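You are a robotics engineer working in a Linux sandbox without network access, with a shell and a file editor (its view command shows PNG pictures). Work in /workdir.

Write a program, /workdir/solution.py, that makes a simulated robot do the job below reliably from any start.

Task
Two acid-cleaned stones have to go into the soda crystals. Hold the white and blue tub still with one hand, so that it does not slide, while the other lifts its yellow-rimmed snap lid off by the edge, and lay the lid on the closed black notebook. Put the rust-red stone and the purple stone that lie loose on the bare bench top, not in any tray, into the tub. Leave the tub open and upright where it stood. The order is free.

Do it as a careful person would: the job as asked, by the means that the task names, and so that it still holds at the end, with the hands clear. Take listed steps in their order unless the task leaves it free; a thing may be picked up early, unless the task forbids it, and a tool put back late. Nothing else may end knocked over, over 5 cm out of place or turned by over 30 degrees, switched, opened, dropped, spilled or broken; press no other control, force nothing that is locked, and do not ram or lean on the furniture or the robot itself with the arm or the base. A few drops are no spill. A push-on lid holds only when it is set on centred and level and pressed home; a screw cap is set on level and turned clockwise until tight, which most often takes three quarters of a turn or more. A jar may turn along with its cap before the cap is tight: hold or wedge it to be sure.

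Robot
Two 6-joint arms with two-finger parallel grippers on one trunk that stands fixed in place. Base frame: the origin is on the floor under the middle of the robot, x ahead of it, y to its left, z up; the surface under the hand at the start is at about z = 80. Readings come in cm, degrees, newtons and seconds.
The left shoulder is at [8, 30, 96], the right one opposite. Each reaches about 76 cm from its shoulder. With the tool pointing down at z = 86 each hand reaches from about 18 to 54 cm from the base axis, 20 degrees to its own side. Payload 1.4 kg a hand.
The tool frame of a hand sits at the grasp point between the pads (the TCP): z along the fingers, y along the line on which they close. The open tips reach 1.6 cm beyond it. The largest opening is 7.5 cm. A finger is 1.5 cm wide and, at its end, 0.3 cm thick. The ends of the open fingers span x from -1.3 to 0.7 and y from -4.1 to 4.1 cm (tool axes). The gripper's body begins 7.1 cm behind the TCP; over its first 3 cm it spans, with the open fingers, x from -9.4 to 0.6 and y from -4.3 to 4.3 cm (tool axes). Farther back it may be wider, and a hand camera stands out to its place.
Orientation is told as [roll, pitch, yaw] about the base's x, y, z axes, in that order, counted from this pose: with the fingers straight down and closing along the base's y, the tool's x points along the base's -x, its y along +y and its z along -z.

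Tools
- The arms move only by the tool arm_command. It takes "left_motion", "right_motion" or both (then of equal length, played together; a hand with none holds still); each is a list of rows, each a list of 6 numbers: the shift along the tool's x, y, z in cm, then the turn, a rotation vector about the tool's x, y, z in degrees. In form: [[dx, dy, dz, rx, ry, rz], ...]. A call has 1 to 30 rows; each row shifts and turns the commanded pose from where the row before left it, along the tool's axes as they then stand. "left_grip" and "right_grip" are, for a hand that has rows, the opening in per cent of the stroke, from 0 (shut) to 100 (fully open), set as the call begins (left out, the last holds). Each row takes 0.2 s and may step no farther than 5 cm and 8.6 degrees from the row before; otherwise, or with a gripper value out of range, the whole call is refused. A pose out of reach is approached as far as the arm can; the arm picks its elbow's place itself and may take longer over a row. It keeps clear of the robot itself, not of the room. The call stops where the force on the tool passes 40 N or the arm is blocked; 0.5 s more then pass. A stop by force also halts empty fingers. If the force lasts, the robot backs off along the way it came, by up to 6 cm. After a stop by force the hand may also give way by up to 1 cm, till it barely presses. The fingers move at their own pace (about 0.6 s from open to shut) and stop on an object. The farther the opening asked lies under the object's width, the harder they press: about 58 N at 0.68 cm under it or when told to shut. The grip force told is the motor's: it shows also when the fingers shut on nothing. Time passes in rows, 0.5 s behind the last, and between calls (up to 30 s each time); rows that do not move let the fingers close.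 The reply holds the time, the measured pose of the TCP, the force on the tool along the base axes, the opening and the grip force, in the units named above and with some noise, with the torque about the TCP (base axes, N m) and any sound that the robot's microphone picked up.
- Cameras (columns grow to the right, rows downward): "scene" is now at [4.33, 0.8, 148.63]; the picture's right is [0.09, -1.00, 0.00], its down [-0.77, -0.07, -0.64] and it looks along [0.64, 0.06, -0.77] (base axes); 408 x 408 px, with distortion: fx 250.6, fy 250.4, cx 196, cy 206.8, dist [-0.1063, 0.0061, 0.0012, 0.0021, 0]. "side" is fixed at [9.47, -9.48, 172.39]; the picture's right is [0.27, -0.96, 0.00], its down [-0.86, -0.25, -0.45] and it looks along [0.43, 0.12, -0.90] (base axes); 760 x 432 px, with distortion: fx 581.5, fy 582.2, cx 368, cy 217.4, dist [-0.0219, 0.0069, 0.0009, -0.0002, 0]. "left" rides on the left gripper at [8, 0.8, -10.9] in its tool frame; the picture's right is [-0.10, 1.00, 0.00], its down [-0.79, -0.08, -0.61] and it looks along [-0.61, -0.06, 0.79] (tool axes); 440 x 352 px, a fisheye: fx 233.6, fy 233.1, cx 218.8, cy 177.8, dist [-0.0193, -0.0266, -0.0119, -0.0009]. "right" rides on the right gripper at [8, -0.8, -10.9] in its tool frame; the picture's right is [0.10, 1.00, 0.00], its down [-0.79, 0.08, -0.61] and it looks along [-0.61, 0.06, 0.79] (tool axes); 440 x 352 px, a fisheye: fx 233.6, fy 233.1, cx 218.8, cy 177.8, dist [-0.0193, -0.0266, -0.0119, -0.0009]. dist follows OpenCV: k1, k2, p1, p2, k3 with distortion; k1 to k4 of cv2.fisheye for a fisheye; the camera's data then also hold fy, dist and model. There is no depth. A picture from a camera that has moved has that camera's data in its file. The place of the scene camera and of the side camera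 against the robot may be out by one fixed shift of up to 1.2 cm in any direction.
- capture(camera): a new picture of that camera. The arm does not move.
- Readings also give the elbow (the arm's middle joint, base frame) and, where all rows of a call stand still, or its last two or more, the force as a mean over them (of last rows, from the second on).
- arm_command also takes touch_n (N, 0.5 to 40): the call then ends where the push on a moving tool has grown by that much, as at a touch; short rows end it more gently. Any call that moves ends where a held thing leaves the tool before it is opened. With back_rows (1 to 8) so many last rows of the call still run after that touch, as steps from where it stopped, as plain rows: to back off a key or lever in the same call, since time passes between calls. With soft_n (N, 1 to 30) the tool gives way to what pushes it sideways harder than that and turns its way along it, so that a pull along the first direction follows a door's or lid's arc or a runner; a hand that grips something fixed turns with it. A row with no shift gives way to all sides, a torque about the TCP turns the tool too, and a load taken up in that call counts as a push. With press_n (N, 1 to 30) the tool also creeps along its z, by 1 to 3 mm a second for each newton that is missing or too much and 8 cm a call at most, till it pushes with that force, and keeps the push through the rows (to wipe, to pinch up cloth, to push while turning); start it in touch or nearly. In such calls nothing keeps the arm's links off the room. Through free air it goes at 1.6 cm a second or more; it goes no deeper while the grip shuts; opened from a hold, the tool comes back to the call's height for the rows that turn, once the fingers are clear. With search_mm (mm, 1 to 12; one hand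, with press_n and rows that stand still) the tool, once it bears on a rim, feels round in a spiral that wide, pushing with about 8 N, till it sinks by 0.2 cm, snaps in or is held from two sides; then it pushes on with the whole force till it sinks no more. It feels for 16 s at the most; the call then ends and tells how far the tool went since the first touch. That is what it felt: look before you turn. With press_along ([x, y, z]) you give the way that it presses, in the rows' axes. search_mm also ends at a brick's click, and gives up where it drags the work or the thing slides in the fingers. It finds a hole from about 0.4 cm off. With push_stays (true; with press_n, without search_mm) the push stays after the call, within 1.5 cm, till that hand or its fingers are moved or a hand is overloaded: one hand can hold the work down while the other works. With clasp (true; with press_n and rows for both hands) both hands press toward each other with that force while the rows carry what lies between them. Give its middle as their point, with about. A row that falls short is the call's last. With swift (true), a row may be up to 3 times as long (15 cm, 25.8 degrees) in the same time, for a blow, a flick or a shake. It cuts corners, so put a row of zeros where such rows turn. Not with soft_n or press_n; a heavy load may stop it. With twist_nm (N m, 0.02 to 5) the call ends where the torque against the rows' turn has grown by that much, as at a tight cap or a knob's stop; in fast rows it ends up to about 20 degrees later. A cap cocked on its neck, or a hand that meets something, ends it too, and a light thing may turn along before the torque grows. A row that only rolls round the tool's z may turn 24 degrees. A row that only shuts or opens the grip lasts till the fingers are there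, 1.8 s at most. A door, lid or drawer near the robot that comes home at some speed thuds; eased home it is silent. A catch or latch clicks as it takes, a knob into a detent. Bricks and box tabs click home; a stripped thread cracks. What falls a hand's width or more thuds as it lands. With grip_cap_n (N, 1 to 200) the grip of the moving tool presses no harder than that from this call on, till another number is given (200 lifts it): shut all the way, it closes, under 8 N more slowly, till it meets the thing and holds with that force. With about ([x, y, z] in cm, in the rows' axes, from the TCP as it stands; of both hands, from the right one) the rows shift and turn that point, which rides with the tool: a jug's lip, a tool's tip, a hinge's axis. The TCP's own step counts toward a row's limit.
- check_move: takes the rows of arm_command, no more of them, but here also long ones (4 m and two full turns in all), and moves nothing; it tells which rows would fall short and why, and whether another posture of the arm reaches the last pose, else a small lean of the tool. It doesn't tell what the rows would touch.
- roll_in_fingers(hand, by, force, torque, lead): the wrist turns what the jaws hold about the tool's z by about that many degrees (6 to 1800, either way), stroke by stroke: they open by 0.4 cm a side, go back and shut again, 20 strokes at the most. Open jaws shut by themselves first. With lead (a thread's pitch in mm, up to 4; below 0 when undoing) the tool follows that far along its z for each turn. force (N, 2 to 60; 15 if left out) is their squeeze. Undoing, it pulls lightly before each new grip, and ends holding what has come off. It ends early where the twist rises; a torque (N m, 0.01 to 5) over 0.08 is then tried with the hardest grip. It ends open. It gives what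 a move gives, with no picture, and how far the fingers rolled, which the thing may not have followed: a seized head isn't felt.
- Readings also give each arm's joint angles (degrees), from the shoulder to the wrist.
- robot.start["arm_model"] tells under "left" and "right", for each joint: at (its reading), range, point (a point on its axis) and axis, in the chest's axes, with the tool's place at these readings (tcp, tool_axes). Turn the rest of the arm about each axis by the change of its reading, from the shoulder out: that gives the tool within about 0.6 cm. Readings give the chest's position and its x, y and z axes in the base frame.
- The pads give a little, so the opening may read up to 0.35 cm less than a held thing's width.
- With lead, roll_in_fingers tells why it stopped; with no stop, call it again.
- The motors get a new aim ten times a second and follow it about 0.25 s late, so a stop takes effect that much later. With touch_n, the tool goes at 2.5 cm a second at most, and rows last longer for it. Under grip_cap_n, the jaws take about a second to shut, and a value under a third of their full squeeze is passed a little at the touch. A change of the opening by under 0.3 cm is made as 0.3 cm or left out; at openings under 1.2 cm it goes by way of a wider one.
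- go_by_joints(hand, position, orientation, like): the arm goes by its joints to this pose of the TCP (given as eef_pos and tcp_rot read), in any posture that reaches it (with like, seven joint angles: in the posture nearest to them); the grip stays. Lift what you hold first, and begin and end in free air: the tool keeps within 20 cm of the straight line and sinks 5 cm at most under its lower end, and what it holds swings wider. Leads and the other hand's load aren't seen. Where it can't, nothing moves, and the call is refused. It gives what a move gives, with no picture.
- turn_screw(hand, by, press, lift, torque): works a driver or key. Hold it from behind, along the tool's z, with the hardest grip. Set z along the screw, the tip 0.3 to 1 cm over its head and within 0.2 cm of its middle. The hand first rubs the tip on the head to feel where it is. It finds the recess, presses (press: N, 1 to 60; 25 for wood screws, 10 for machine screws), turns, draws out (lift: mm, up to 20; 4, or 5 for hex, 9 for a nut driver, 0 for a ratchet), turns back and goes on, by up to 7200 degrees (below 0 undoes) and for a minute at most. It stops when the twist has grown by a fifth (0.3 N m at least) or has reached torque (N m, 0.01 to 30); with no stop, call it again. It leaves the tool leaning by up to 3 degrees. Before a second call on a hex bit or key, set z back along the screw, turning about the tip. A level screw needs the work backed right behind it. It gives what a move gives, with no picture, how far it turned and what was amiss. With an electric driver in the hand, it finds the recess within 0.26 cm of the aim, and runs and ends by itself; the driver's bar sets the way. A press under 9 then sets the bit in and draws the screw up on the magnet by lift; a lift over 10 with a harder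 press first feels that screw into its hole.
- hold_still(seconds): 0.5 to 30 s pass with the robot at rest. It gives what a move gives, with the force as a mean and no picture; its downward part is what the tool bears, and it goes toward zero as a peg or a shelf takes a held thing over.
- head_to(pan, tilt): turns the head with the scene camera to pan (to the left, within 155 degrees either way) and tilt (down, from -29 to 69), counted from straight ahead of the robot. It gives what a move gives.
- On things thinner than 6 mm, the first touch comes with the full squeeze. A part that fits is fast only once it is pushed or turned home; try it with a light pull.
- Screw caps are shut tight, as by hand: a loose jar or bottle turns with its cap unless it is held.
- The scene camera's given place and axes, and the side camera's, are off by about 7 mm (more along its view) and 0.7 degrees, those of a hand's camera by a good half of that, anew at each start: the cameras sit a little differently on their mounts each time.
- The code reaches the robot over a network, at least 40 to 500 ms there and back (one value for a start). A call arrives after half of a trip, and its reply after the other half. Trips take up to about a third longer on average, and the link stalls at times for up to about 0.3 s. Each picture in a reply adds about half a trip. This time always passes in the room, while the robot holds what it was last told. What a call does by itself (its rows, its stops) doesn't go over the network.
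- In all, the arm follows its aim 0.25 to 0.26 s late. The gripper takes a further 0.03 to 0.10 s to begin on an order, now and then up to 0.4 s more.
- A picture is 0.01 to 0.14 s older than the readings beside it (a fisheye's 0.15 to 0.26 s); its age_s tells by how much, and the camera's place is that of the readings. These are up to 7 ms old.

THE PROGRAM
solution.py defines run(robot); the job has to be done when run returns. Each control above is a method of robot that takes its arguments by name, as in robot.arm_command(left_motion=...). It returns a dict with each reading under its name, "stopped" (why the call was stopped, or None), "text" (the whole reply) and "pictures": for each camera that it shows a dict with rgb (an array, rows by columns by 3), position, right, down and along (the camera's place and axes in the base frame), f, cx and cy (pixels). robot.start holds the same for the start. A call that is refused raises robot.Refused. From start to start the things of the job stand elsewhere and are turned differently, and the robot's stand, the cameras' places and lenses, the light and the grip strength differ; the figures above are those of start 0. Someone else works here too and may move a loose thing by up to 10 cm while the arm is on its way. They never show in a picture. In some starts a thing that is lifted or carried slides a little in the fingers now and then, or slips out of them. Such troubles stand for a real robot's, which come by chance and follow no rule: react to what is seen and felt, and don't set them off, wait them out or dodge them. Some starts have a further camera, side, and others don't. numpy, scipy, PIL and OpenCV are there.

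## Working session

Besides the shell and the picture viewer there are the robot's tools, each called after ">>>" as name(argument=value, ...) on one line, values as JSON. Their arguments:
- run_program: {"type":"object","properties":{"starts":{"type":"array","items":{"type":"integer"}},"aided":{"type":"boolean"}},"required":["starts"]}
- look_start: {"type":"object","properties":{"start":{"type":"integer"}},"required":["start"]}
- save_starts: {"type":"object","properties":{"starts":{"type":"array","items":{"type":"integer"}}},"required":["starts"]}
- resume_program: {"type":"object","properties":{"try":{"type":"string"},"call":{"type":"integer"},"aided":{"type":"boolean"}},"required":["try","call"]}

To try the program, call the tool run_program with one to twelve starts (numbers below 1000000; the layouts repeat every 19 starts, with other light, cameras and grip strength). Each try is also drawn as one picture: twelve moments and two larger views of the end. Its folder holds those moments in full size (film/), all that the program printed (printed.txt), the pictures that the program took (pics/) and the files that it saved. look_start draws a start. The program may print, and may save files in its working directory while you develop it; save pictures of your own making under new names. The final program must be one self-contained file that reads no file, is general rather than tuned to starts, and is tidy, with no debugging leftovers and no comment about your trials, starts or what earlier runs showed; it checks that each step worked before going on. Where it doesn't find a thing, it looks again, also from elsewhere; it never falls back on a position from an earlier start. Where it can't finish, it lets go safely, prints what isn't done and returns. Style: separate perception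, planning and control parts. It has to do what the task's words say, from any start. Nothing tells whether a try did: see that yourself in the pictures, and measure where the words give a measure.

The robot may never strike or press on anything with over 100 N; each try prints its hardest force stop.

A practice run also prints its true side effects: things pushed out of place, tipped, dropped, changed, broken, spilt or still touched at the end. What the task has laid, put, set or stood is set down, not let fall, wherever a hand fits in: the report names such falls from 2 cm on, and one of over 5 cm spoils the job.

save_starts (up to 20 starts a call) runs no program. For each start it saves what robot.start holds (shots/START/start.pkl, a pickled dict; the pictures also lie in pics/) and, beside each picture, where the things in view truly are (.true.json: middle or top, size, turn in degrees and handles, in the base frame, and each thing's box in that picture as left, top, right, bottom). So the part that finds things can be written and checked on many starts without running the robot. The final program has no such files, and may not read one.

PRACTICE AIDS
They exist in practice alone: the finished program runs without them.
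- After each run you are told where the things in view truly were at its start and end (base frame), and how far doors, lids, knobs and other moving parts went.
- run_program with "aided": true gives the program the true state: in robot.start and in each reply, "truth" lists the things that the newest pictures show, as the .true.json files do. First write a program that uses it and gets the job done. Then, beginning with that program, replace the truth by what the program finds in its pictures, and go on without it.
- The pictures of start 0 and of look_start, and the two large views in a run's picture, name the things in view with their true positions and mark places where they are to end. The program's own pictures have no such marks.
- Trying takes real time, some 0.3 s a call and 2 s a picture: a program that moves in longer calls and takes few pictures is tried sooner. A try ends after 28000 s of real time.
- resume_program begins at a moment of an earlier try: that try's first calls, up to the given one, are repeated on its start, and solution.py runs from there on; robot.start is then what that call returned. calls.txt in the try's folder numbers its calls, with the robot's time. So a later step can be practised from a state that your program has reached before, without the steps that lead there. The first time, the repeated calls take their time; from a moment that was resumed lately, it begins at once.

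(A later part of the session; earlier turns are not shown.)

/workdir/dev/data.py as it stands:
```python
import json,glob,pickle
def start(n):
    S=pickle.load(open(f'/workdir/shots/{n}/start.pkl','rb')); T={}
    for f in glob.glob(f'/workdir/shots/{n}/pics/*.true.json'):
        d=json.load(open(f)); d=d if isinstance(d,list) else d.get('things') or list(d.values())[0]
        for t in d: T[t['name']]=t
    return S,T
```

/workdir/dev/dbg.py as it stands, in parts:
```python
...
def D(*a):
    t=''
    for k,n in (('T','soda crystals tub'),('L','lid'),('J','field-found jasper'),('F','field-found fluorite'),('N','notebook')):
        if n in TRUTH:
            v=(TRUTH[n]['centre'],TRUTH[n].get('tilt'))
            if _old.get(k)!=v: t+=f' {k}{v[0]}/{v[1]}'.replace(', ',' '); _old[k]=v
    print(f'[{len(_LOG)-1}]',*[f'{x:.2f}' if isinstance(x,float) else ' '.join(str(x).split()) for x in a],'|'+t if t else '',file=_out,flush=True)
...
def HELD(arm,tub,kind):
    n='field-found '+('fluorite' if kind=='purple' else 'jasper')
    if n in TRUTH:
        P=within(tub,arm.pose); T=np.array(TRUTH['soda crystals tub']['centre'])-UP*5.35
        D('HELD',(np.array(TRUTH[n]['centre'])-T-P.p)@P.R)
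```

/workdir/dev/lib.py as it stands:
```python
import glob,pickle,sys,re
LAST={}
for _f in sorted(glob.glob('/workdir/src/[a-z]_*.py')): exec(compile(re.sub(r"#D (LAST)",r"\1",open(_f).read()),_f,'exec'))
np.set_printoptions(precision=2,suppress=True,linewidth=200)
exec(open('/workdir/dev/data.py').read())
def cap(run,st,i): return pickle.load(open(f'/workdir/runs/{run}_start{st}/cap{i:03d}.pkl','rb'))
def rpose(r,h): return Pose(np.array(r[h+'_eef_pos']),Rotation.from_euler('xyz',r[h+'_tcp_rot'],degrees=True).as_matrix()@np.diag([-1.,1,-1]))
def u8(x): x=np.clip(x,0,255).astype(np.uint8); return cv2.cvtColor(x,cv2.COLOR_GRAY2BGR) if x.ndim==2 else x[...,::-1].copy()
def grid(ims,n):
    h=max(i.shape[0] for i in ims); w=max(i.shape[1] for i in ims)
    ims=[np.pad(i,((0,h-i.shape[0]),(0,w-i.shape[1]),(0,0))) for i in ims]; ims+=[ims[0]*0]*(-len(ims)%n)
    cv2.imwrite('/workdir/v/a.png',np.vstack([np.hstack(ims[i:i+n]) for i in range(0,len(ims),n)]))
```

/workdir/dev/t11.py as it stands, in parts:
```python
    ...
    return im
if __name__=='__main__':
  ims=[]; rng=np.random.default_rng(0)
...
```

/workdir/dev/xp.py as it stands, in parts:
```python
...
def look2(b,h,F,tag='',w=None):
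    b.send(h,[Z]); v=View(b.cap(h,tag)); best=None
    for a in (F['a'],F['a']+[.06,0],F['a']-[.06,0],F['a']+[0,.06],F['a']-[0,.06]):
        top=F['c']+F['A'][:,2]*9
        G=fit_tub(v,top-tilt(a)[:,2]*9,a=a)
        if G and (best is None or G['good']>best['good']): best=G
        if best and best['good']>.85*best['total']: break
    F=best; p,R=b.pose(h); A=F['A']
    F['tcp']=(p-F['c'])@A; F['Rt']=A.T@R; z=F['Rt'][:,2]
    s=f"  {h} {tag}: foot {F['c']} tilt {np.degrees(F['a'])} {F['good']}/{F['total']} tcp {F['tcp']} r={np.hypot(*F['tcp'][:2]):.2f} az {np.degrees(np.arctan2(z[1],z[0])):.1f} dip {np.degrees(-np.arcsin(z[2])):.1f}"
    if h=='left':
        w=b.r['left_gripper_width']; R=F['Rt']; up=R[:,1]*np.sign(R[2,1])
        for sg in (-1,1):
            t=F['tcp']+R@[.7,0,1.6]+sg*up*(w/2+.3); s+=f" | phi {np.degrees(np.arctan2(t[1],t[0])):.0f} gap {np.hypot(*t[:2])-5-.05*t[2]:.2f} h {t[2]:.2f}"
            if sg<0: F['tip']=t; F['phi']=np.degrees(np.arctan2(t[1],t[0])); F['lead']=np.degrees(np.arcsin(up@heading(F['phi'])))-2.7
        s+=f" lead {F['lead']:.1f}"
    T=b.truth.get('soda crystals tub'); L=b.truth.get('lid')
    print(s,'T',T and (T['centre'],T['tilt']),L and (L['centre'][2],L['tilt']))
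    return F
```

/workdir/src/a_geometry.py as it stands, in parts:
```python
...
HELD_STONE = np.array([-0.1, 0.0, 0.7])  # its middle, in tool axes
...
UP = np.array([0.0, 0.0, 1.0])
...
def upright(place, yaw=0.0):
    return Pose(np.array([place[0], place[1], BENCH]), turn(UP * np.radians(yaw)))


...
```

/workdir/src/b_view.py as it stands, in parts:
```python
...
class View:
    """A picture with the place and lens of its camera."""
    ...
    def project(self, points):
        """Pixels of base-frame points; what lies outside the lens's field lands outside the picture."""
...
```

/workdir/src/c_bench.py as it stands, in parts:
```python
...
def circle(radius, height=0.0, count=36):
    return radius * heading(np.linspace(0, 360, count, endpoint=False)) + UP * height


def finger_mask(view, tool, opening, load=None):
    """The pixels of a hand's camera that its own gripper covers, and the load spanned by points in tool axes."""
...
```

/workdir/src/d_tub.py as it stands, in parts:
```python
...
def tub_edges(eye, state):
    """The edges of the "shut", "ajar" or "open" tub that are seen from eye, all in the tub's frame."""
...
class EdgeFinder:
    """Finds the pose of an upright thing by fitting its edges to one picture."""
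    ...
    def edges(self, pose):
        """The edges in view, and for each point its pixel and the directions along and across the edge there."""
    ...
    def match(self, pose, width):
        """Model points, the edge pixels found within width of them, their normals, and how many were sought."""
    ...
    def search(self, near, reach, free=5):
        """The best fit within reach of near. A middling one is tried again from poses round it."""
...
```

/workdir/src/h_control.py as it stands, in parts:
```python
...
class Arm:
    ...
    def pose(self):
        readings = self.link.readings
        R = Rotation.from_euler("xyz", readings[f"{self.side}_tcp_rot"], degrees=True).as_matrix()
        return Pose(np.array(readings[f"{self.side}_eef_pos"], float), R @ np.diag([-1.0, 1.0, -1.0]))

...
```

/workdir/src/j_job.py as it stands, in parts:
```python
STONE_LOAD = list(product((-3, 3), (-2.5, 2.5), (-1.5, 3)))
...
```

```bash
cd /workdir && cat > dev/t16.py <<'E'
exec(open('/workdir/dev/lib.py').read())
err=np.array([-.31,-.13,-.1]); ims=[]
for idx,near,bench,H in (((1,2,3,4),[54.42,-3.83,81.4],79.69,[-1.01,-.12,1.73]),((9,10,11,12),[50.58,4.76,81.4],79.95,[-.89,-.14,1.39])):
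    C=cap('034',0,idx[1]); P=rpose(C['r'],'left'); v=View(C['pic'],P.R@err); near=np.array(near)
    place=v.p+(near-v.p)*(bench+1.4-v.p[2])/(near[2]-v.p[2]); print(place)
    G=rpose(cap('034',0,idx[2])['r'],'left'); true=G.p+G.R@H; print('by HELD',true)
    for i in idx:
        C=cap('034',0,i); P=rpose(C['r'],'left'); v=View(C['pic'],P.R@err)
        print('  cam tool',(np.array(C['pic']['position'])-P.p)@P.R, 'tcp',P.p)
        pts=[place,true] if i!=idx[3] else [P.p+P.R@HELD_STONE,P.p+P.R@H]
        im=cv2.resize(u8(v.rgb*1.5),None,fx=3,fy=3,interpolation=cv2.INTER_CUBIC)
        for p,c in zip(pts,((0,255,0),(255,255,0))): uv=v.project(p); cv2.drawMarker(im,tuple((uv*3+1).astype(int)),c)
        u=(uv*3).astype(int); ims.append(im[max(u[1]-150,0):u[1]+150,u[0]-200:u[0]+200])
grid(ims,4)
E
python3 dev/t16.py
```

```text
[54.71 -4.06 81.09]
by HELD [55.77 -4.99 80.95]
  cam tool [  7.95   0.95 -11.  ] tcp [49.8  -0.33 96.71]
  cam tool [  7.95   0.96 -11.03] tcp [51.76 -1.76 88.52]
  cam tool [  7.96   0.97 -11.01] tcp [54.4  -3.9  81.93]
  cam tool [  8.     1.   -10.97] tcp [54.08 -3.67 83.57]
[50.62  4.78 81.35]
by HELD [51.6   5.14 81.12]
  cam tool [  7.96   0.97 -11.  ] tcp [45.72  1.93 96.57]
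  cam tool [  7.97   0.99 -10.99] tcp [47.91  3.45 89.05]
  cam tool [  7.96   0.99 -10.99] tcp [50.38  4.57 82.08]
  cam tool [  7.95   0.98 -10.99] tcp [50.04  4.84 83.64]
```

View /workdir/v/a.png

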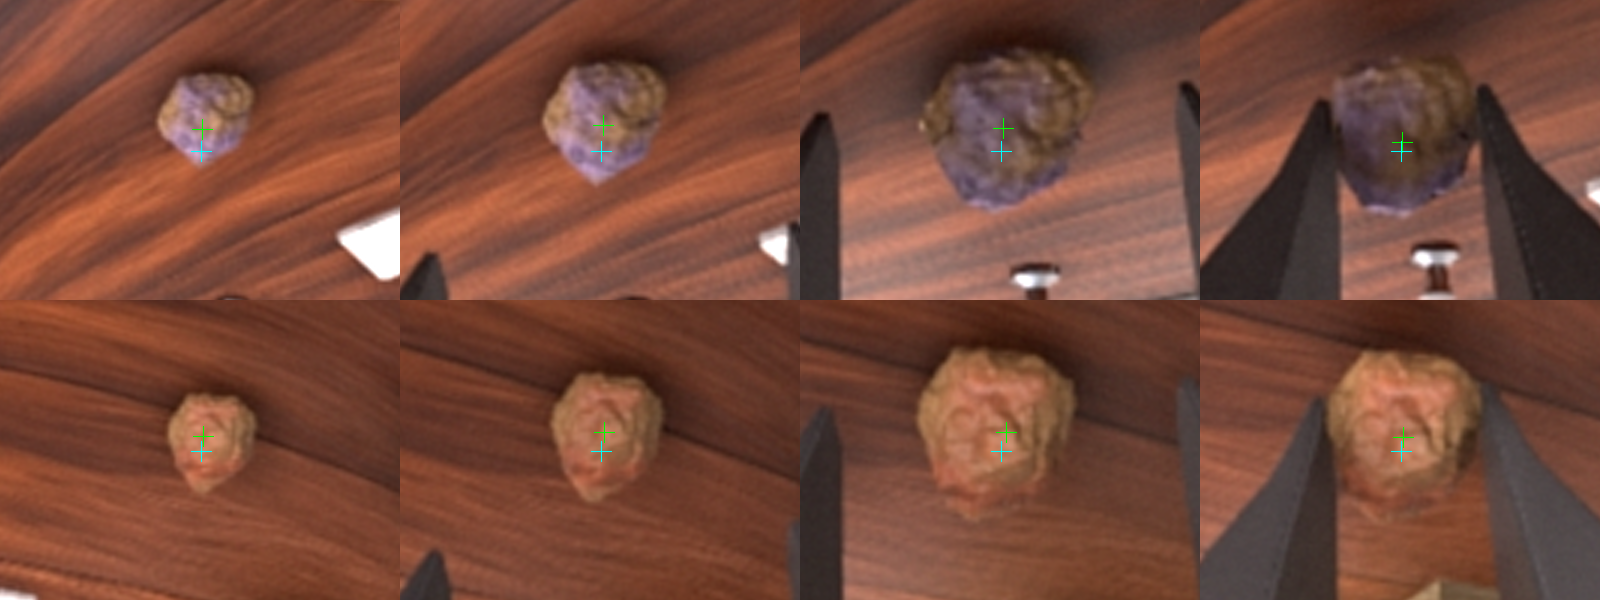

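```bash
cd /workdir && cat > dev/t17.py <<'E'
exec(open('/workdir/dev/lib.py').read())
def draw(f,tub,sc=2):
    im=u8(f.view.rgb*(1-.2*f.hidden[...,None])); im=cv2.resize(im,None,fx=sc,fy=sc,interpolation=cv2.INTER_CUBIC)
    P,E,_,_=f.match(tub,2)
    for p in f.edges(tub)[1]: cv2.circle(im,tuple(int(round(a)) for a in (p+.5)*sc-.5),1,(0,0,255),-1)
    for p in E: cv2.circle(im,tuple(int(round(a)) for a in (p+.5)*sc-.5),1,(0,255,0),-1)
    return im
if __name__=='__main__':
  err=np.array([-.31,-.13,-.1]); ims=[]
  for i in (5,6,7):
    C=cap('034',0,i); P=rpose(C['r'],'left'); v=View(C['pic'],P.R@err); m=finger_mask(v,P,C['r']['left_gripper_width'],STONE_LOAD)
    f=EdgeFinder(v,lambda e:tub_edges(e,'open'),m); F=f.search(upright([44.8,16.7]),2.4); im=draw(f,F.pose)
    T={t['name']:t for t in C['truth']}; print(T['field-found fluorite'],T['soda crystals tub']['centre'])
    s=np.array(T['field-found fluorite']['centre'])-np.array(T['soda crystals tub']['centre'])+5.35*UP
    cv2.drawMarker(im,tuple((v.project(F.pose.p+F.pose.R@s)*2).astype(int)),(255,255,0)); ims.append(im[:480,140:740])
  grid(ims,3)
E
python3 dev/t17.py
```

```text
{'name': 'field-found fluorite', 'centre': [38.4, 18.4, 97.6], 'size': [4.2, 3.6, 2.8], 'yaw': 162.0, 'tilt': 5, 'foot_top_z': [96.0, 99.1]} [44.7, 16.3, 85.4]
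{'name': 'field-found fluorite', 'centre': [46.8, 15.8, 93.0], 'size': [4.2, 3.6, 2.8], 'yaw': 163.0, 'tilt': 7, 'foot_top_z': [91.3, 94.7]} [44.7, 16.3, 85.4]
{'name': 'field-found fluorite', 'centre': [46.6, 15.9, 84.8], 'size': [4.2, 3.6, 2.8], 'yaw': 163.0, 'tilt': 8, 'foot_top_z': [83.1, 86.5]} [44.7, 16.3, 85.4]
```

View /workdir/v/a.png

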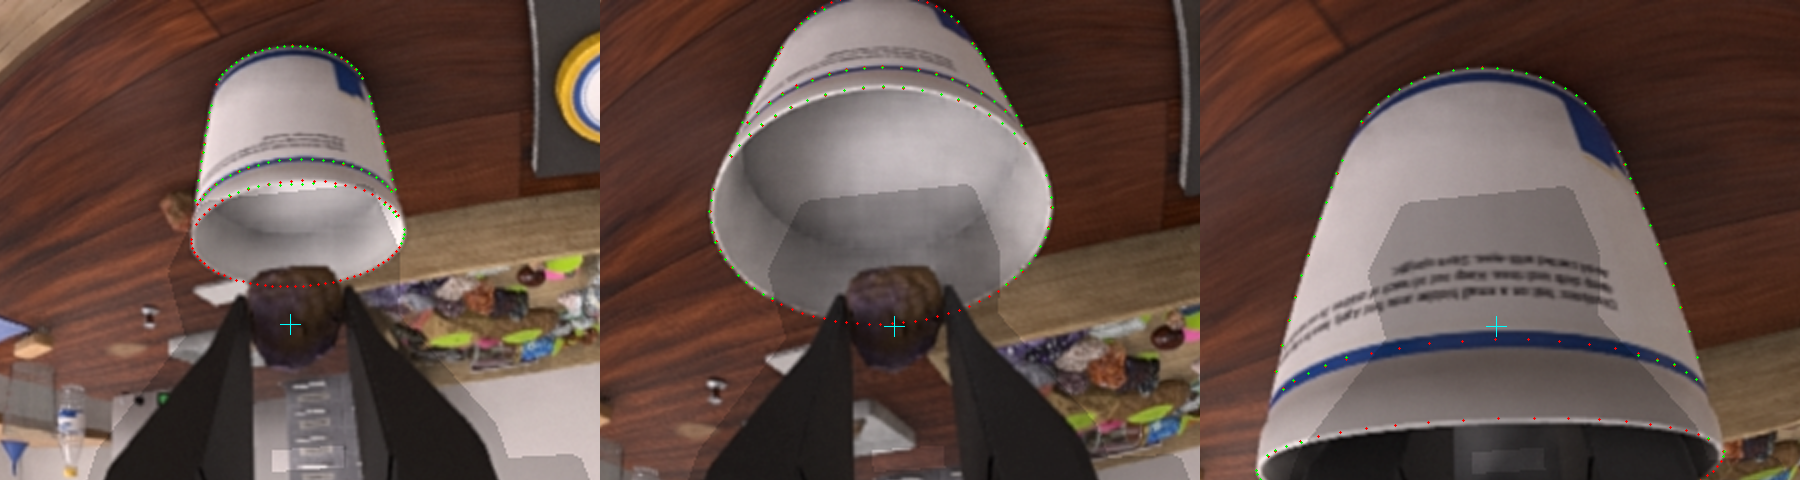

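```bash
cd /workdir && wc -l src/* && cat src/a_geometry.py src/b_view.py src/c_bench.py
```

```text
   95 src/a_geometry.py
   49 src/b_view.py
  200 src/c_bench.py
  179 src/d_tub.py
  107 src/f_kin.py
  194 src/g_plan.py
  164 src/h_control.py
  204 src/j_job.py
 1192 total
"""Open the soda tub with two hands, lay its lid on the notebook and put the two loose stones in.

Lengths are in cm, angles in degrees and forces in N unless a name says otherwise.
"""
from collections import namedtuple
from itertools import product

import cv2
import numpy as np
from scipy import ndimage
from scipy.optimize import least_squares
from scipy.spatial.transform import Rotation

# ======================================================================================
# The things of the job, and geometry
# ======================================================================================

BENCH = 80.0
TUB_HEIGHT, TUB_FOOT_R, TUB_RIM_R = 10.7, 5.0, 5.53
STRIPE_HEIGHT = 9.5
LID_R, LID_BOTTOM, LID_TOP = 5.84, 10.23, 11.08
NOTEBOOK_HALF, NOTEBOOK_TOP = (10.5, 7.75), 1.3
STONE_HEIGHT, STONE_R = 2.8, 2.05
STONES = ("rust-red", "purple")
FULL_OPENING, RELEASE_GAP, HIGHEST_RELEASE = 7.5, 0.8, 6.6
HELD_STONE = np.array([-0.1, 0.0, 0.7])  # its middle, in tool axes
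LID_AHEAD = 7.0  # from the TCP to the middle of the held lid
UP = np.array([0.0, 0.0, 1.0])

Pose = namedtuple("Pose", "p R")


class Trouble(Exception):
    """A step did not work out."""


def unit(v):
    return np.asarray(v, float) / np.linalg.norm(v)


def turn(vector):
    """Rotation matrix of a rotation vector in radians."""
    return cv2.Rodrigues(np.asarray(vector, float))[0]


def turn_vector(matrix):
    return Rotation.from_matrix(matrix).as_rotvec()


def heading(azimuth):
    a = np.radians(azimuth)
    return np.stack([np.cos(a), np.sin(a), 0 * a], -1)


def azimuth_of(v):
    return np.degrees(np.arctan2(v[1], v[0]))


def flat_distance(a, b):
    return np.linalg.norm((np.asarray(a)[..., :2] - np.asarray(b)[..., :2]), axis=-1)


def aim(azimuth, dip, roll=0.0):
    """Tool axes with the fingers pointing along azimuth, dip below level; roll 0 has the camera below."""
    ahead, c, s = heading(azimuth), np.cos(np.radians(dip)), np.sin(np.radians(dip))
    z, x = ahead * c - UP * s, -ahead * s - UP * c
    return np.c_[x, np.cross(z, x), z] @ turn([0, 0, np.radians(roll)])


def upright(place, yaw=0.0):
    return Pose(np.array([place[0], place[1], BENCH]), turn(UP * np.radians(yaw)))


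def levelled(pose):
    """The frame with the same origin and z axis, but not turned about it."""
    return Pose(pose.p, turn(np.cross(UP, pose.R[:, 2])))


def moved(pose, shift):
    return Pose(pose.p + shift, pose.R)


def within(frame, pose):
    """A pose given in the base frame, as seen from frame."""
    return Pose((pose.p - frame.p) @ frame.R, frame.R.T @ pose.R)


def placed(frame, pose):
    """A pose given in frame, as seen from the base."""
    return Pose(frame.p + frame.R @ pose.p, frame.R @ pose.R)


def wall_radius(height):
    return TUB_FOOT_R + (TUB_RIM_R - TUB_FOOT_R) * height / TUB_HEIGHT


# ======================================================================================
# Perception
# ======================================================================================

class View:
    """A picture with the place and lens of its camera."""

    def __init__(self, picture, shift=0.0):
        self.rgb = np.asarray(picture["rgb"]).astype(np.float32)
        self.p = np.array(picture["position"], float) + shift
        self.R = Rotation.from_matrix(np.c_[picture["right"], picture["down"], picture["along"]]).as_matrix()
        self.focal = np.array([picture["f"], picture.get("fy", picture["f"])])
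        self.centre = np.array([picture["cx"], picture["cy"]])
        self.dist = np.r_[picture.get("dist", []), np.zeros(5)]
        self.fisheye = picture.get("model") == "fisheye"

    def project(self, points):
        """Pixels of base-frame points; what lies outside the lens's field lands outside the picture."""
        local, k = (np.asarray(points, float) - self.p) @ self.R, self.dist
        x, y, z = local[..., 0], local[..., 1], local[..., 2]
        radius = np.hypot(x, y) + 1e-9
        angle = np.arctan2(radius, z)
        if self.fisheye:
            a2 = angle ** 2
            gain = angle * (1 + a2 * (k[0] + a2 * (k[1] + a2 * (k[2] + a2 * k[3])))) / radius
            u, v = x * gain, y * gain
        else:
            x, y = x / np.maximum(z, 1e-3), y / np.maximum(z, 1e-3)
            r2 = np.minimum(x * x + y * y, 4.0)
            gain = 1 + r2 * (k[0] + r2 * (k[1] + r2 * k[4]))
            u = x * gain + 2 * k[2] * x * y + k[3] * (r2 + 2 * x * x)
            v = y * gain + k[2] * (r2 + 2 * y * y) + 2 * k[3] * x * y
        pixels = np.stack([u, v], -1) * self.focal + self.centre
        return np.where((angle < 1.0)[..., None], pixels, -99.0)

    def sees(self, pixels, border=3):
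        size = np.array(self.rgb.shape[1::-1])
        return ((pixels > border) & (pixels < size - 1 - border)).all(-1)


def sample(image, pixels):
    """Values of image at an array of (column, row) pairs; zero outside."""
    pixels = np.asarray(pixels, np.float32)
    flat = pixels.reshape(-1, 2)
    flat = np.vstack([flat, np.zeros((-len(flat) % 512, 2), np.float32)]).reshape(-1, 512, 2)
    values = cv2.remap(image, flat[..., 0], flat[..., 1], cv2.INTER_LINEAR, borderMode=cv2.BORDER_CONSTANT)
    return values.reshape((-1,) + image.shape[2:])[:pixels.size // 2].reshape(pixels.shape[:-1] + image.shape[2:])


def hull_mask(view, points, grow=0):
    """The pixels that the convex body spanned by points covers."""
    mask = np.zeros(view.rgb.shape[:2], np.uint8)
    pixels = view.project(points)
    pixels = pixels[pixels[:, 0] != -99.0]
    if len(pixels) >= 3:
        hull = cv2.convexHull(np.round(pixels).astype(np.int32))
        cv2.fillConvexPoly(mask, hull, 1)
        cv2.polylines(mask, [hull], True, 1, 2 * grow + 1)
    return mask > 0


def circle(radius, height=0.0, count=36):
    return radius * heading(np.linspace(0, 360, count, endpoint=False)) + UP * height


def finger_mask(view, tool, opening, load=None):
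    """The pixels of a hand's camera that its own gripper covers, and the load spanned by points in tool axes."""
    parts = [[(x, y, z) for x in (-9.4, 0.8) for y in (-5.5, 0, 5.5) for z in (-6.3, -8)]]
    for side in (-1, 1):
        outline = [(0.7, 0.35, 1.6), (-0.9, 0.35, 1.6), (0.7, 2.5, -5.0), (-6.3, 0.5, -4.0), (-9.0, 0.5, -6.3), (0.7, 2.5, -6.5)]
        parts.append([(x, side * (opening / 2 + y), z) for x, thick, z in outline for y in (0, thick)])
    if load is not None:
        parts.append(load)
    return np.any([hull_mask(view, tool.p + np.array(part) @ tool.R.T, 3) for part in parts], axis=0)


def tub_mask(view, foot, grow=0.0):
    return hull_mask(view, foot + np.vstack([circle(TUB_FOOT_R + grow), circle(LID_R + grow, LID_TOP)]), 1)


def camera_error(view, tool, opening):
    """How far a hand's camera sits from where it is said to, in tool axes, from its two fingertips."""
    tips = tool.p + np.array([(0.5, side * (opening / 2 + 0.15), 1.6) for side in (-1, 1)]) @ tool.R.T
    zoom, reach, found = 4, 24, []
    offsets = np.arange(-reach, reach, 1 / zoom)
    window = np.stack(np.meshgrid(offsets, offsets), -1)
    for expected in view.project(tips):
        grey = cv2.GaussianBlur(sample(view.rgb, expected + window).mean(-1), (0, 0), 0.5 * zoom)
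        dark, light = np.percentile(grey, 2), np.median(grey[:reach])
        labels, _ = ndimage.label(grey < (dark + light) / 2)
        bottom = labels[-1][labels[-1] > 0]
        if light - dark < 40 or not len(bottom):
            return None
        rows, columns = np.nonzero(labels == np.bincount(bottom).argmax())
        if rows.min() == 0:
            return None
        found.append(expected + [offsets[columns[rows < rows.min() + 2 * zoom]].mean(), offsets[rows.min()]])
    fit = least_squares(lambda error: (view.project(tips - tool.R @ error) - found).ravel(), np.zeros(3), diff_step=1e-3)
    return fit.x if np.linalg.norm(fit.x) < 1.6 and abs(fit.fun).max() < 2.5 else None


class TopView:
    """A picture laid onto a level plane; rows run along x, columns along y and so along the wood's grain."""

    def __init__(self, view, height, middle, reach, cell, hidden=None):
        x, y = (np.arange(m - r, m + r, cell) for m, r in zip(middle, reach))
        self.cell, self.eye = cell, view.p
        self.points = np.stack(np.meshgrid(x, y, [height], indexing="ij"), -1)[:, :, 0]
        pixels = view.project(self.points)
        self.valid = view.sees(pixels)
        if hidden is not None:
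            self.valid &= sample(hidden.astype(np.float32), pixels) < 0.1
        self.rgb = sample(cv2.GaussianBlur(view.rgb, (0, 0), 0.6), pixels)
        logs = np.log(cv2.GaussianBlur(self.rgb, (0, 0), 1.3) + 4)
        self.light, self.green, self.blue = logs.mean(-1), logs[..., 1] - logs[..., 0], logs[..., 2] - logs[..., 1]
        reddish = self.valid & (self.green < -0.25)
        self.wood_light = np.median(self.light[reddish]) if reddish.any() else 4.0
        pale = self.light > self.wood_light + 0.85
        self.foreign = self.valid & (pale | (self.green > -0.12) | (self.green > self.blue + 0.05))
        self.wood = self.valid & ~self.foreign

    def mean_within(self, values, outer, inner=-1.0):
        """At each cell, the mean of values over a disc or a ring round it."""
        steps = np.arange(-int(outer / self.cell), int(outer / self.cell) + 1) * self.cell
        distance = np.hypot(*np.meshgrid(steps, steps))
        kernel = ((distance <= outer) & (distance > inner)).astype(np.float32)
        return cv2.filter2D(values.astype(np.float32), -1, kernel / kernel.sum(), borderType=cv2.BORDER_CONSTANT)

    def peak(self, score):
        index = np.unravel_index(score.argmax(), score.shape)
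        return self.points[index], score[index]

    def beside(self, values, usable, side):
        """At each cell, the median of the usable values a stone's width to one side; NaN where there are too few."""
        pad = int(7.5 / self.cell)
        values = np.pad(np.where(usable[..., None], values, np.inf), ((0, 0), (pad, pad), (0, 0)), constant_values=np.inf)
        starts = pad + side * (np.linspace(2.8, 7.4, 11) / self.cell).astype(int)
        ranked = np.sort([values[:, start:start + usable.shape[1]] for start in starts], axis=0)
        count = np.isfinite(ranked).sum(0)
        return np.where(count >= 4, np.take_along_axis(ranked, count[None] // 2, 0)[0], np.nan)

    def off_grain(self, usable):
        """How far each cell stands out from the wood on both its sides, in units of the wood's own scatter."""
        tone, distances = np.stack([self.light, self.green, self.blue], -1), []
        for side in (-1, 1):
            rest = tone - self.beside(tone, usable, side)
            usual = usable & np.isfinite(rest[..., 0])
            distance = np.full(usable.shape, np.nan)
            for _ in range(3):
                if usual.sum() < 200:
                    break
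                scatter = np.cov(rest[usual].T) + np.diag([0.04, 0.007, 0.007]) ** 2
                colour = np.einsum("ijk,kl,ijl->ij", rest[..., 1:], np.linalg.inv(scatter[1:, 1:]), rest[..., 1:])
                distance = np.sqrt(colour + np.maximum(rest[..., 0], 0) ** 2 / scatter[0, 0])
                usual &= (distance < 3) & (rest[..., 0] > -0.2)
            distances.append(distance)
        return np.nan_to_num(np.fmin(*distances))


def work_area(view, height, hidden=None):
    return TopView(view, height, (55, 10), (28, 50), 0.25, hidden)


def find_lid(view, height):
    """The middle of the lid, lying level with its top at height; None if it isn't seen."""
    top = work_area(view, height)
    yellow = (top.blue < -0.45) & (top.green > -0.35) & (top.light > top.wood_light + 0.3)
    pale = (top.light > top.wood_light + 0.6) & (abs(top.blue) < 0.25)
    middle, score = top.peak(top.mean_within(yellow, 5.8, 5.1) * top.mean_within(pale, 3.5))
    return middle if score > 0.35 else None


def find_notebook(view, hidden=None):
    """The frame of the black notebook, roughly; None if it isn't seen."""
    top = work_area(view, BENCH + NOTEBOOK_TOP, hidden)
    black = top.valid & (top.green > -0.2) & (abs(top.blue) < 0.17) & (top.light < top.wood_light + 0.75)
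    best, reach = (None, 0.6), int(16 / top.cell)
    offsets = np.stack(np.meshgrid(*[np.arange(-reach, reach + 1) * top.cell] * 2, indexing="ij"), -1)
    for yaw in range(0, 180, 6):
        beyond = (abs(offsets @ heading(np.array([yaw, yaw + 90]))[:, :2].T) - NOTEBOOK_HALF).max(-1)
        cover, margin = beyond < 0, (beyond > 0) & (beyond < 2)
        kernel = (cover / cover.sum() - margin / margin.sum()).astype(np.float32)
        place, score = top.peak(cv2.filter2D(black.astype(np.float32), -1, kernel, borderType=cv2.BORDER_CONSTANT))
        best = max(best, (upright(place, yaw), score), key=lambda item: item[1])
    return best[0]


Sighting = namedtuple("Sighting", "kind place score")


def stone_kind(green, blue, light):
    """Which stone a patch is, by how its tones differ from the wood's; None if neither."""
    if 0.08 < green < 0.36 and 0.11 < blue < 0.5 and 0.12 < light < 0.7:
        return "purple"
    if 0.04 < green < 0.22 and -0.12 < blue <= 0.11 and -0.05 < light < 0.65:
        return "rust-red"
    return None


def stone_middle(top, place, weight):
    """The middle of a stone from the near end of its patch; its clean top can look like the wood."""
    away = unit((place - top.eye) * [1, 1, 0])
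    slope = flat_distance(place, top.eye) / (top.eye[2] - place[2])
    along = (top.points[weight > 0.5] - place) @ away
    return place + away * (np.percentile(along, 2) + 0.9 * np.hypot(STONE_R, slope * STONE_HEIGHT / 2))


def find_stones(top):
    """Rust-red and purple stones that lie on the bare bench, the clearest first."""
    labels, _ = ndimage.label(top.mean_within(top.foreign, 0.5) > 0.85)
    large = np.bincount(labels.ravel())[labels] * top.cell ** 2 > 22
    other = (labels > 0) & (large | (top.light > top.wood_light + 1.0))
    usable = top.valid & (top.mean_within(other, 1.2) < 0.01)
    stony = np.clip((top.off_grain(usable) - 2.2) / 2.5, 0, 1) * usable
    score = top.mean_within(stony, 1.5) - 1.5 * top.mean_within(stony, 4.2, 3.2)
    bare = top.mean_within(top.wood, 5.5, 3.0) / np.maximum(top.mean_within(top.valid, 5.5, 3.0), 0.3)
    score *= np.clip((bare - 0.45) / 0.25, 0, 1)
    patches, _ = ndimage.label(ndimage.binary_opening(stony > 0.5, iterations=int(0.5 / top.cell)))
    sightings = []
    for _ in range(8):
        place, value = top.peak(score)
        if value < 0.4:
            break
        score[flat_distance(top.points, place) < 3.8] = 0
        votes = np.bincount(patches[flat_distance(top.points, place) < 1.5], minlength=2)
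        patch = stony * (patches == 1 + votes[1:].argmax())
        weight = patch * (flat_distance(top.points, place) < 3.2)
        if weight.sum() * top.cell ** 2 < 5:
            continue
        for _ in range(3):
            place = np.tensordot(weight, top.points, 2) / weight.sum()
            weight = patch * (flat_distance(top.points, place) < 3.2)
        kind = stone_kind(*(np.average(tone, weights=weight) - np.median(tone[top.wood])
                            for tone in (top.green, top.blue, top.light)))
        #D LAST['tones']=LAST.get('tones',[])+[(place,value,weight.sum()*top.cell**2,[np.average(t,weights=weight)-np.median(t[top.wood]) for t in (top.green,top.blue,top.light)])]
        if kind:
            sightings.append(Sighting(kind, stone_middle(top, place, weight), value))
    return sightings


def find_clutter(top):
    """Upright cylinders (x, y, radius, height) round all that stands on the bench; what is large is taken as tall."""
    front = top.points[np.argmax(top.wood.sum(1) > 0.5 * top.valid.sum(1)), 0, 0]
    solid = ndimage.binary_opening(top.mean_within(top.foreign & (top.points[..., 0] > front + 1.5), 0.8) > 0.5, iterations=2)
    labels, _ = ndimage.label(solid)
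    height = np.where(np.bincount(labels.ravel())[labels] * top.cell ** 2 > 120, 8.5, 3.0)
    cylinders = np.dstack([top.points[..., :2], np.full(solid.shape, 0.5), height])
    return cylinders[::4, ::4][solid[::4, ::4]]
```

```bash
cd /workdir && cat src/d_tub.py src/f_kin.py
```

```text
Edges = namedtuple("Edges", "points along outward tone thin")
Fit = namedtuple("Fit", "pose share")
YELLOW, RED, BRIGHT, DARK, GREY = range(5)


def tub_edges(eye, state):
    """The edges of the "shut", "ajar" or "open" tub that are seen from eye, all in the tub's frame."""
    radial = circle(1.0, count=72)
    distance, parts = np.hypot(*eye[:2]), []

    def add(points, along, outward, tone, seen, thin=False, under_lid=False):
        if under_lid and state != "open" and eye[2] > LID_BOTTOM:
            share = (LID_BOTTOM - 0.25 - points[:, 2:]) / (eye[2] - points[:, 2:])
            seen = seen & (flat_distance(points + (eye - points) * share, np.zeros(2)) > LID_R)
        vectors = [np.broadcast_to(v, points.shape)[seen] for v in (points, along, outward)]
        parts.append(vectors + [np.full(seen.sum(), tone), np.full(seen.sum(), thin)])

    def ring(radius, height, outward, tone, facing=(-9, 9), **options):
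        cosine = (radial @ eye - radius) / distance
        add(radial * radius + UP * height, np.cross(UP, radial), outward, tone,
            (cosine > facing[0]) & (cosine < facing[1]), **options)

    if state == "shut":
        ring(LID_R, LID_BOTTOM, -UP, YELLOW, (0.15, 9))
        if eye[2] > LID_TOP:
            ring(LID_R - 0.04, LID_TOP, radial, YELLOW, (-9, 0))
        else:
            ring(LID_R - 0.04, LID_TOP, UP, YELLOW, (0.15, 9))
        if eye[2] - LID_TOP > 0.3 * distance:
            ring(4.88, 10.92, -radial, YELLOW)
            ring(4.26, 10.92, radial, RED)
    if state == "open":
        ring(TUB_RIM_R, TUB_HEIGHT, radial, BRIGHT, (-9, 0))
        ring(TUB_RIM_R - 0.08, TUB_HEIGHT, radial, DARK, (0.15, 9), thin=True)
    ring(wall_radius(STRIPE_HEIGHT), STRIPE_HEIGHT, UP, RED, (0.2, 9), thin=True, under_lid=True)
    ring(TUB_FOOT_R, 0.0, -UP, BRIGHT, (0.2, 9), under_lid=True)
    if wall_radius(eye[2]) < 0.9 * distance:
        heights = np.linspace(1, 8.5, 12)[:, None]
        for side in (-1, 1):
            out = heading(azimuth_of(eye) + side * np.degrees(np.arccos(wall_radius(eye[2]) / distance)))
            add(out * wall_radius(heights) + UP * heights, UP + 0.05 * out, out, BRIGHT, np.ones(12, bool), under_lid=True)
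    return Edges(*(np.concatenate(column) for column in zip(*parts)))


def notebook_edges(eye):
    """The notebook's outline as seen from eye, in its own frame."""
    points, along, outward = [], [], []
    for index, out in enumerate(heading(np.arange(0, 360, 90))):
        half, length = NOTEBOOK_HALF[index % 2], NOTEBOOK_HALF[1 - index % 2]
        for step in np.arange(1 - length, length - 0.9, 0.6):
            points.append(out * half + np.cross(UP, out) * step + UP * NOTEBOOK_TOP * (eye @ out < half))
            along.append(np.cross(UP, out))
            outward.append(out)
    return Edges(np.array(points), np.array(along), np.array(outward), np.full(len(points), GREY), np.zeros(len(points), bool))


class EdgeFinder:
    """Finds the pose of an upright thing by fitting its edges to one picture."""

    def __init__(self, view, model, hidden=None):
        self.view, self.model = view, model
        red, green, blue = np.moveaxis(view.rgb, -1, 0)
        self.tones = [green - blue, red.copy(), blue.copy(), -green, blue - red]
        self.hidden = np.zeros(red.shape, np.float32) if hidden is None else hidden.astype(np.float32)

    def edges(self, pose):
        """The edges in view, and for each point its pixel and the directions along and across the edge there."""
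        edges = self.model((self.view.p - pose.p) @ pose.R)
        at, ahead, outside = (self.view.project(pose.p + (edges.points + 0.05 * step) @ pose.R.T)
                              for step in (0, edges.along, edges.outward))
        along = (ahead - at) / (np.linalg.norm(ahead - at, axis=1, keepdims=True) + 1e-9)
        across = along[:, ::-1] * [-1, 1]
        return edges, at, along, across * np.sign(((outside - at) * across).sum(1, keepdims=True))

    def shown(self, pixels, border=3):
        return self.view.sees(pixels, border) & (sample(self.hidden, pixels) < 0.1)

    def guesses(self, near, reach, heights):
        """Near itself, and the shifts of it within reach whose outline matches best."""
        edges, _, _, across = self.edges(near)
        width = 0.4 * self.view.focal[0] / np.linalg.norm(near.p - self.view.p)
        steps = np.arange(-reach, reach + 0.1, 0.6)
        places = near.p + np.stack(np.meshgrid(steps, steps, heights), -1).reshape(-1, 3)
        score = np.zeros(len(places))
        for tone in (YELLOW, BRIGHT, GREY):
            chosen = np.flatnonzero(edges.tone == tone)[::2]
            if len(chosen):
                image = cv2.GaussianBlur(self.tones[tone], (0, 0), 0.7 * width)
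                pixels = self.view.project(places[:, None] + edges.points[chosen] @ near.R.T)
                inner, outer = (sample(image, pixels + side * width * across[chosen]) for side in (-1, 1))
                score += (np.clip(inner - outer, -20, 40) * self.shown(pixels, width + 2)).sum(1)
        yield near
        for _ in range(4):
            place = places[score.argmax()]
            score[np.linalg.norm(places - place, axis=1) < 2.5] = -np.inf
            yield Pose(place, near.R)

    def match(self, pose, width):
        """Model points, the edge pixels found within width of them, their normals, and how many were sought."""
        edges, at, along, across = self.edges(pose)
        steps = np.arange(-width - 2, width + 2.1, 0.5)
        lines = at[:, None] + steps[:, None] * across[:, None]
        profile = np.zeros(lines.shape[:2])
        for tone in set(edges.tone):
            mine = edges.tone == tone
            profile[mine] = np.mean([sample(self.tones[tone], lines[mine] + side * along[mine, None]) for side in (-1, 0, 1)], 0)
        before, middle, after = profile[:, :-8], profile[:, 4:-4], profile[:, 8:]
        groove = np.where(np.minimum(before, after) > middle, (before + after) / 2, np.minimum(before, after)) - middle
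        strength = np.where(edges.thin[:, None], groove, profile[:, 2:-6] - profile[:, 6:-2])
        best = np.clip(strength.argmax(1), 1, strength.shape[1] - 2)
        a, b, c = (strength[np.arange(len(best)), best + k] for k in (-1, 0, 1))
        offset = steps[best + 4] + 0.5 * np.clip(0.5 * (a - c) / np.minimum(a - 2 * b + c, -1e-6), -1, 1)
        found = at + offset[:, None] * across
        good = self.shown(at) & self.shown(found) & (b > 7) & (b >= a) & (b >= c)
        return edges.points[good], found[good], across[good], max(self.shown(at).sum(), 0.6 * len(at))

    def fit(self, guess, free):
        """The pose next to guess, and the share of edges that agree; the first free ones of 3 shifts and 3 turns vary."""
        def changed(change):
            change = np.r_[change, np.zeros(6 - free)]
            return Pose(guess.p + change[:3], turn(change[3:]) @ guess.R)

        def misses(change):
            pose = changed(change)
            return np.r_[((self.view.project(pose.p + points @ pose.R.T) - found) * across).sum(1), 5 * pose.R[:2, 2]]

        change = np.zeros(free)
        for width in (8, 5, 3, 2, 2):
            points, found, across, sought = self.match(changed(change), width)
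            if len(points) < 15:
                return Fit(guess, 0.0)
            change = least_squares(misses, change, loss="cauchy", f_scale=max(0.5, width / 4), max_nfev=25).x
        pose = changed(change)
        return Fit(pose, (abs(misses(change)[:-2]) < 1).sum() / sought * (pose.R[2, 2] > np.cos(np.radians(10))))

    def search(self, near, reach, free=5):
        """The best fit within reach of near. A middling one is tried again from poses round it."""
        guesses = self.guesses(near, reach, [-2.0, 0.0, 2.0] if free > 2 else [0.0])
        best = max((self.fit(guess, free) for guess in guesses), key=lambda fit: fit.share)
        for change in np.vstack([np.eye(3), -np.eye(3)]) if free > 3 else []:
            if best.share < 0.9:
                R = turn(0.06 * change * [1, 1, 0]) @ best.pose.R
                guess = Pose(best.pose.p + 9 * (best.pose.R - R)[:, 2] + change * UP, R)
                best = max(best, self.fit(guess, free), key=lambda fit: fit.share)
        return best


def find_tub(view, state, near, reach, hidden=None, free=5):
    """The tub's frame, within reach of the pose near; None if it isn't seen."""
    fit = EdgeFinder(view, lambda eye: tub_edges(eye, state), hidden).search(near, reach, free)
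    #D LAST['share']=fit.share
    return fit.pose if fit.share > 0.5 else None


def fit_notebook(view, near, reach, hidden):
    """The notebook's frame, within reach of the pose near; None if it isn't seen."""
    fit = EdgeFinder(view, notebook_edges, hidden).search(near, reach, 6)
    #D LAST['share']=fit.share
    return fit.pose if fit.share > 0.45 else None


Scene = namedtuple("Scene", "view foot notebook stones clutter")


def read_scene(view, state, last_foot):
    """All that the head camera tells about the bench; the notebook is None if it isn't seen."""
    near = find_lid(view, BENCH + LID_TOP) if state != "open" else last_foot
    tub = None if near is None else find_tub(view, state, upright(near), 12 if state == "open" else 1.2, free=2)
    if tub is None:
        raise Trouble("the tub isn't seen")
    hidden = tub_mask(view, tub.p, 0.2)
    notebook = find_notebook(view, hidden)
    if notebook is not None:
        corners = np.array(list(product((-1, 1), (-1, 1), (0, 1)))) * np.r_[np.add(NOTEBOOK_HALF, 1), 2.5]
        hidden = hidden | hull_mask(view, notebook.p + corners @ notebook.R.T)
    top = work_area(view, BENCH + STONE_HEIGHT / 2, hidden)
    return Scene(view, tub.p, notebook, find_stones(top), find_clutter(top))

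# ======================================================================================
# Planning
# ======================================================================================

class Kinematics:
    """One arm's chain of six joints."""

    STIFFNESS = np.array([80.0, 80.0, 80.0, 10.0, 10.0, 10.0])  # N m per radian

    def __init__(self, model, chest):
        self.used = [i for i, axis in enumerate(model["axis"]) if np.linalg.norm(axis) > 0.5]
        self.zero = np.array(model["at"])[self.used]
        self.limits = np.array(model["range"])[self.used]
        self.points = np.array(model["point"])[self.used] + chest
        self.axes = np.array([unit(model["axis"][i]) for i in self.used])
        self.tool = Pose(np.array(model["tcp"]) + chest,
                         Rotation.from_matrix(np.array(model["tool_axes"]).T).as_matrix())

    def chain(self, q):
        """The tool's pose, and a point and the axis of each joint."""
        R, shift, points, axes = np.eye(3), np.zeros(3), [], []
        for point, axis, angle in zip(self.points, self.axes, np.radians(q - self.zero)):
            points.append(R @ point + shift)
            axes.append(R @ axis)
            R = R @ turn(axis * angle)
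            shift = points[-1] - R @ point
        return Pose(R @ self.tool.p + shift, R @ self.tool.R), np.array(points), np.array(axes)

    def forward(self, q):
        return self.chain(q)[0]

    def refine(self, goal, q, margin):
        """Joint angles next to q that come closest to goal, and the remaining error."""
        error = np.inf
        for _ in range(40):
            pose, points, axes = self.chain(q)
            miss = np.r_[goal.p - pose.p, 20 * turn_vector(goal.R @ pose.R.T)]
            last, error = error, np.linalg.norm(miss)
            if error < 0.02 or abs(last - error) < 0.002:
                break
            jacobian = np.vstack([np.cross(axes, pose.p - points).T, 20 * axes.T])
            step = np.degrees(np.linalg.solve(jacobian.T @ jacobian + np.eye(6), jacobian.T @ miss))
            q = np.clip(q + step * min(1, 20 / abs(step).max()), self.limits[:, 0] + margin, self.limits[:, 1] - margin)
        return q, error

    def solve(self, goal, near=None, margin=3.0):
        """Joint angles that reach goal, or None."""
        guesses = [] if near is None else [near]
        for guess in guesses + [np.array([0.0, 30, 100, 0, 90, 0])]:
            q, error = self.refine(goal, guess, margin)
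            if error < 0.1:
                return q
        return None

    def loaded(self, q, force, ahead):
        """The joint aim with which the soft arm, held at q, presses with force along a line through the TCP plus ahead."""
        pose, points, axes = self.chain(q)
        return q + np.degrees(np.cross(axes, (pose.p + ahead - points) / 100) @ force / self.STIFFNESS)

    def reaches(self, poses):
        q = None
        for pose in poses:
            q = self.solve(pose, q)
            if q is None:
                return False
        return True

    def can_press(self, pose, force, ahead):
        q = self.solve(pose)
        aimed = None if q is None else self.loaded(q, force, ahead)
        return q is not None and (aimed > self.limits[:, 0]).all() and (aimed < self.limits[:, 1]).all()

    def bearing(self, place):
        return azimuth_of(place - self.points[0])


def rows_between(start, end, count):
    """Rows for arm_command that lead straight from start to end."""
    twist = turn_vector(start.R.T @ end.R)
    step = (end.p - start.p) / count
    return [[float(a) for a in np.r_[step @ start.R @ turn(twist * i / count), np.degrees(twist) / count]]
            for i in range(count)]


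def straight_rows(start, end, pace):
    angle = np.degrees(np.linalg.norm(turn_vector(start.R.T @ end.R)))
    return rows_between(start, end, int(max(np.linalg.norm(end.p - start.p) / pace, angle / (2 * pace))) + 1)


def joint_rows(kinematics, start, end, count):
    """Rows that follow the straight line between two sets of joint angles."""
    poses = [kinematics.forward(q) for q in np.linspace(start, end, count + 1)]
    return [rows_between(a, b, 1)[0] for a, b in zip(poses, poses[1:])]


def paced_joint_rows(kinematics, start, end, pace):
    fine = np.array(joint_rows(kinematics, start, end, 12))
    longest = max(np.linalg.norm(fine[:, :3], axis=1).max(), np.linalg.norm(fine[:, 3:], axis=1).max() / 2)
    return joint_rows(kinematics, start, end, int(12 * longest / pace) + 1)


def ready_pose(side):
    """Raised, out of the head camera's way, with the fingers standing against the far wall."""
    sign = 1 if side == "left" else -1
    return Pose(np.array([47.0, 36.0 * sign, 114.0]), aim(8 * sign, 15))
```

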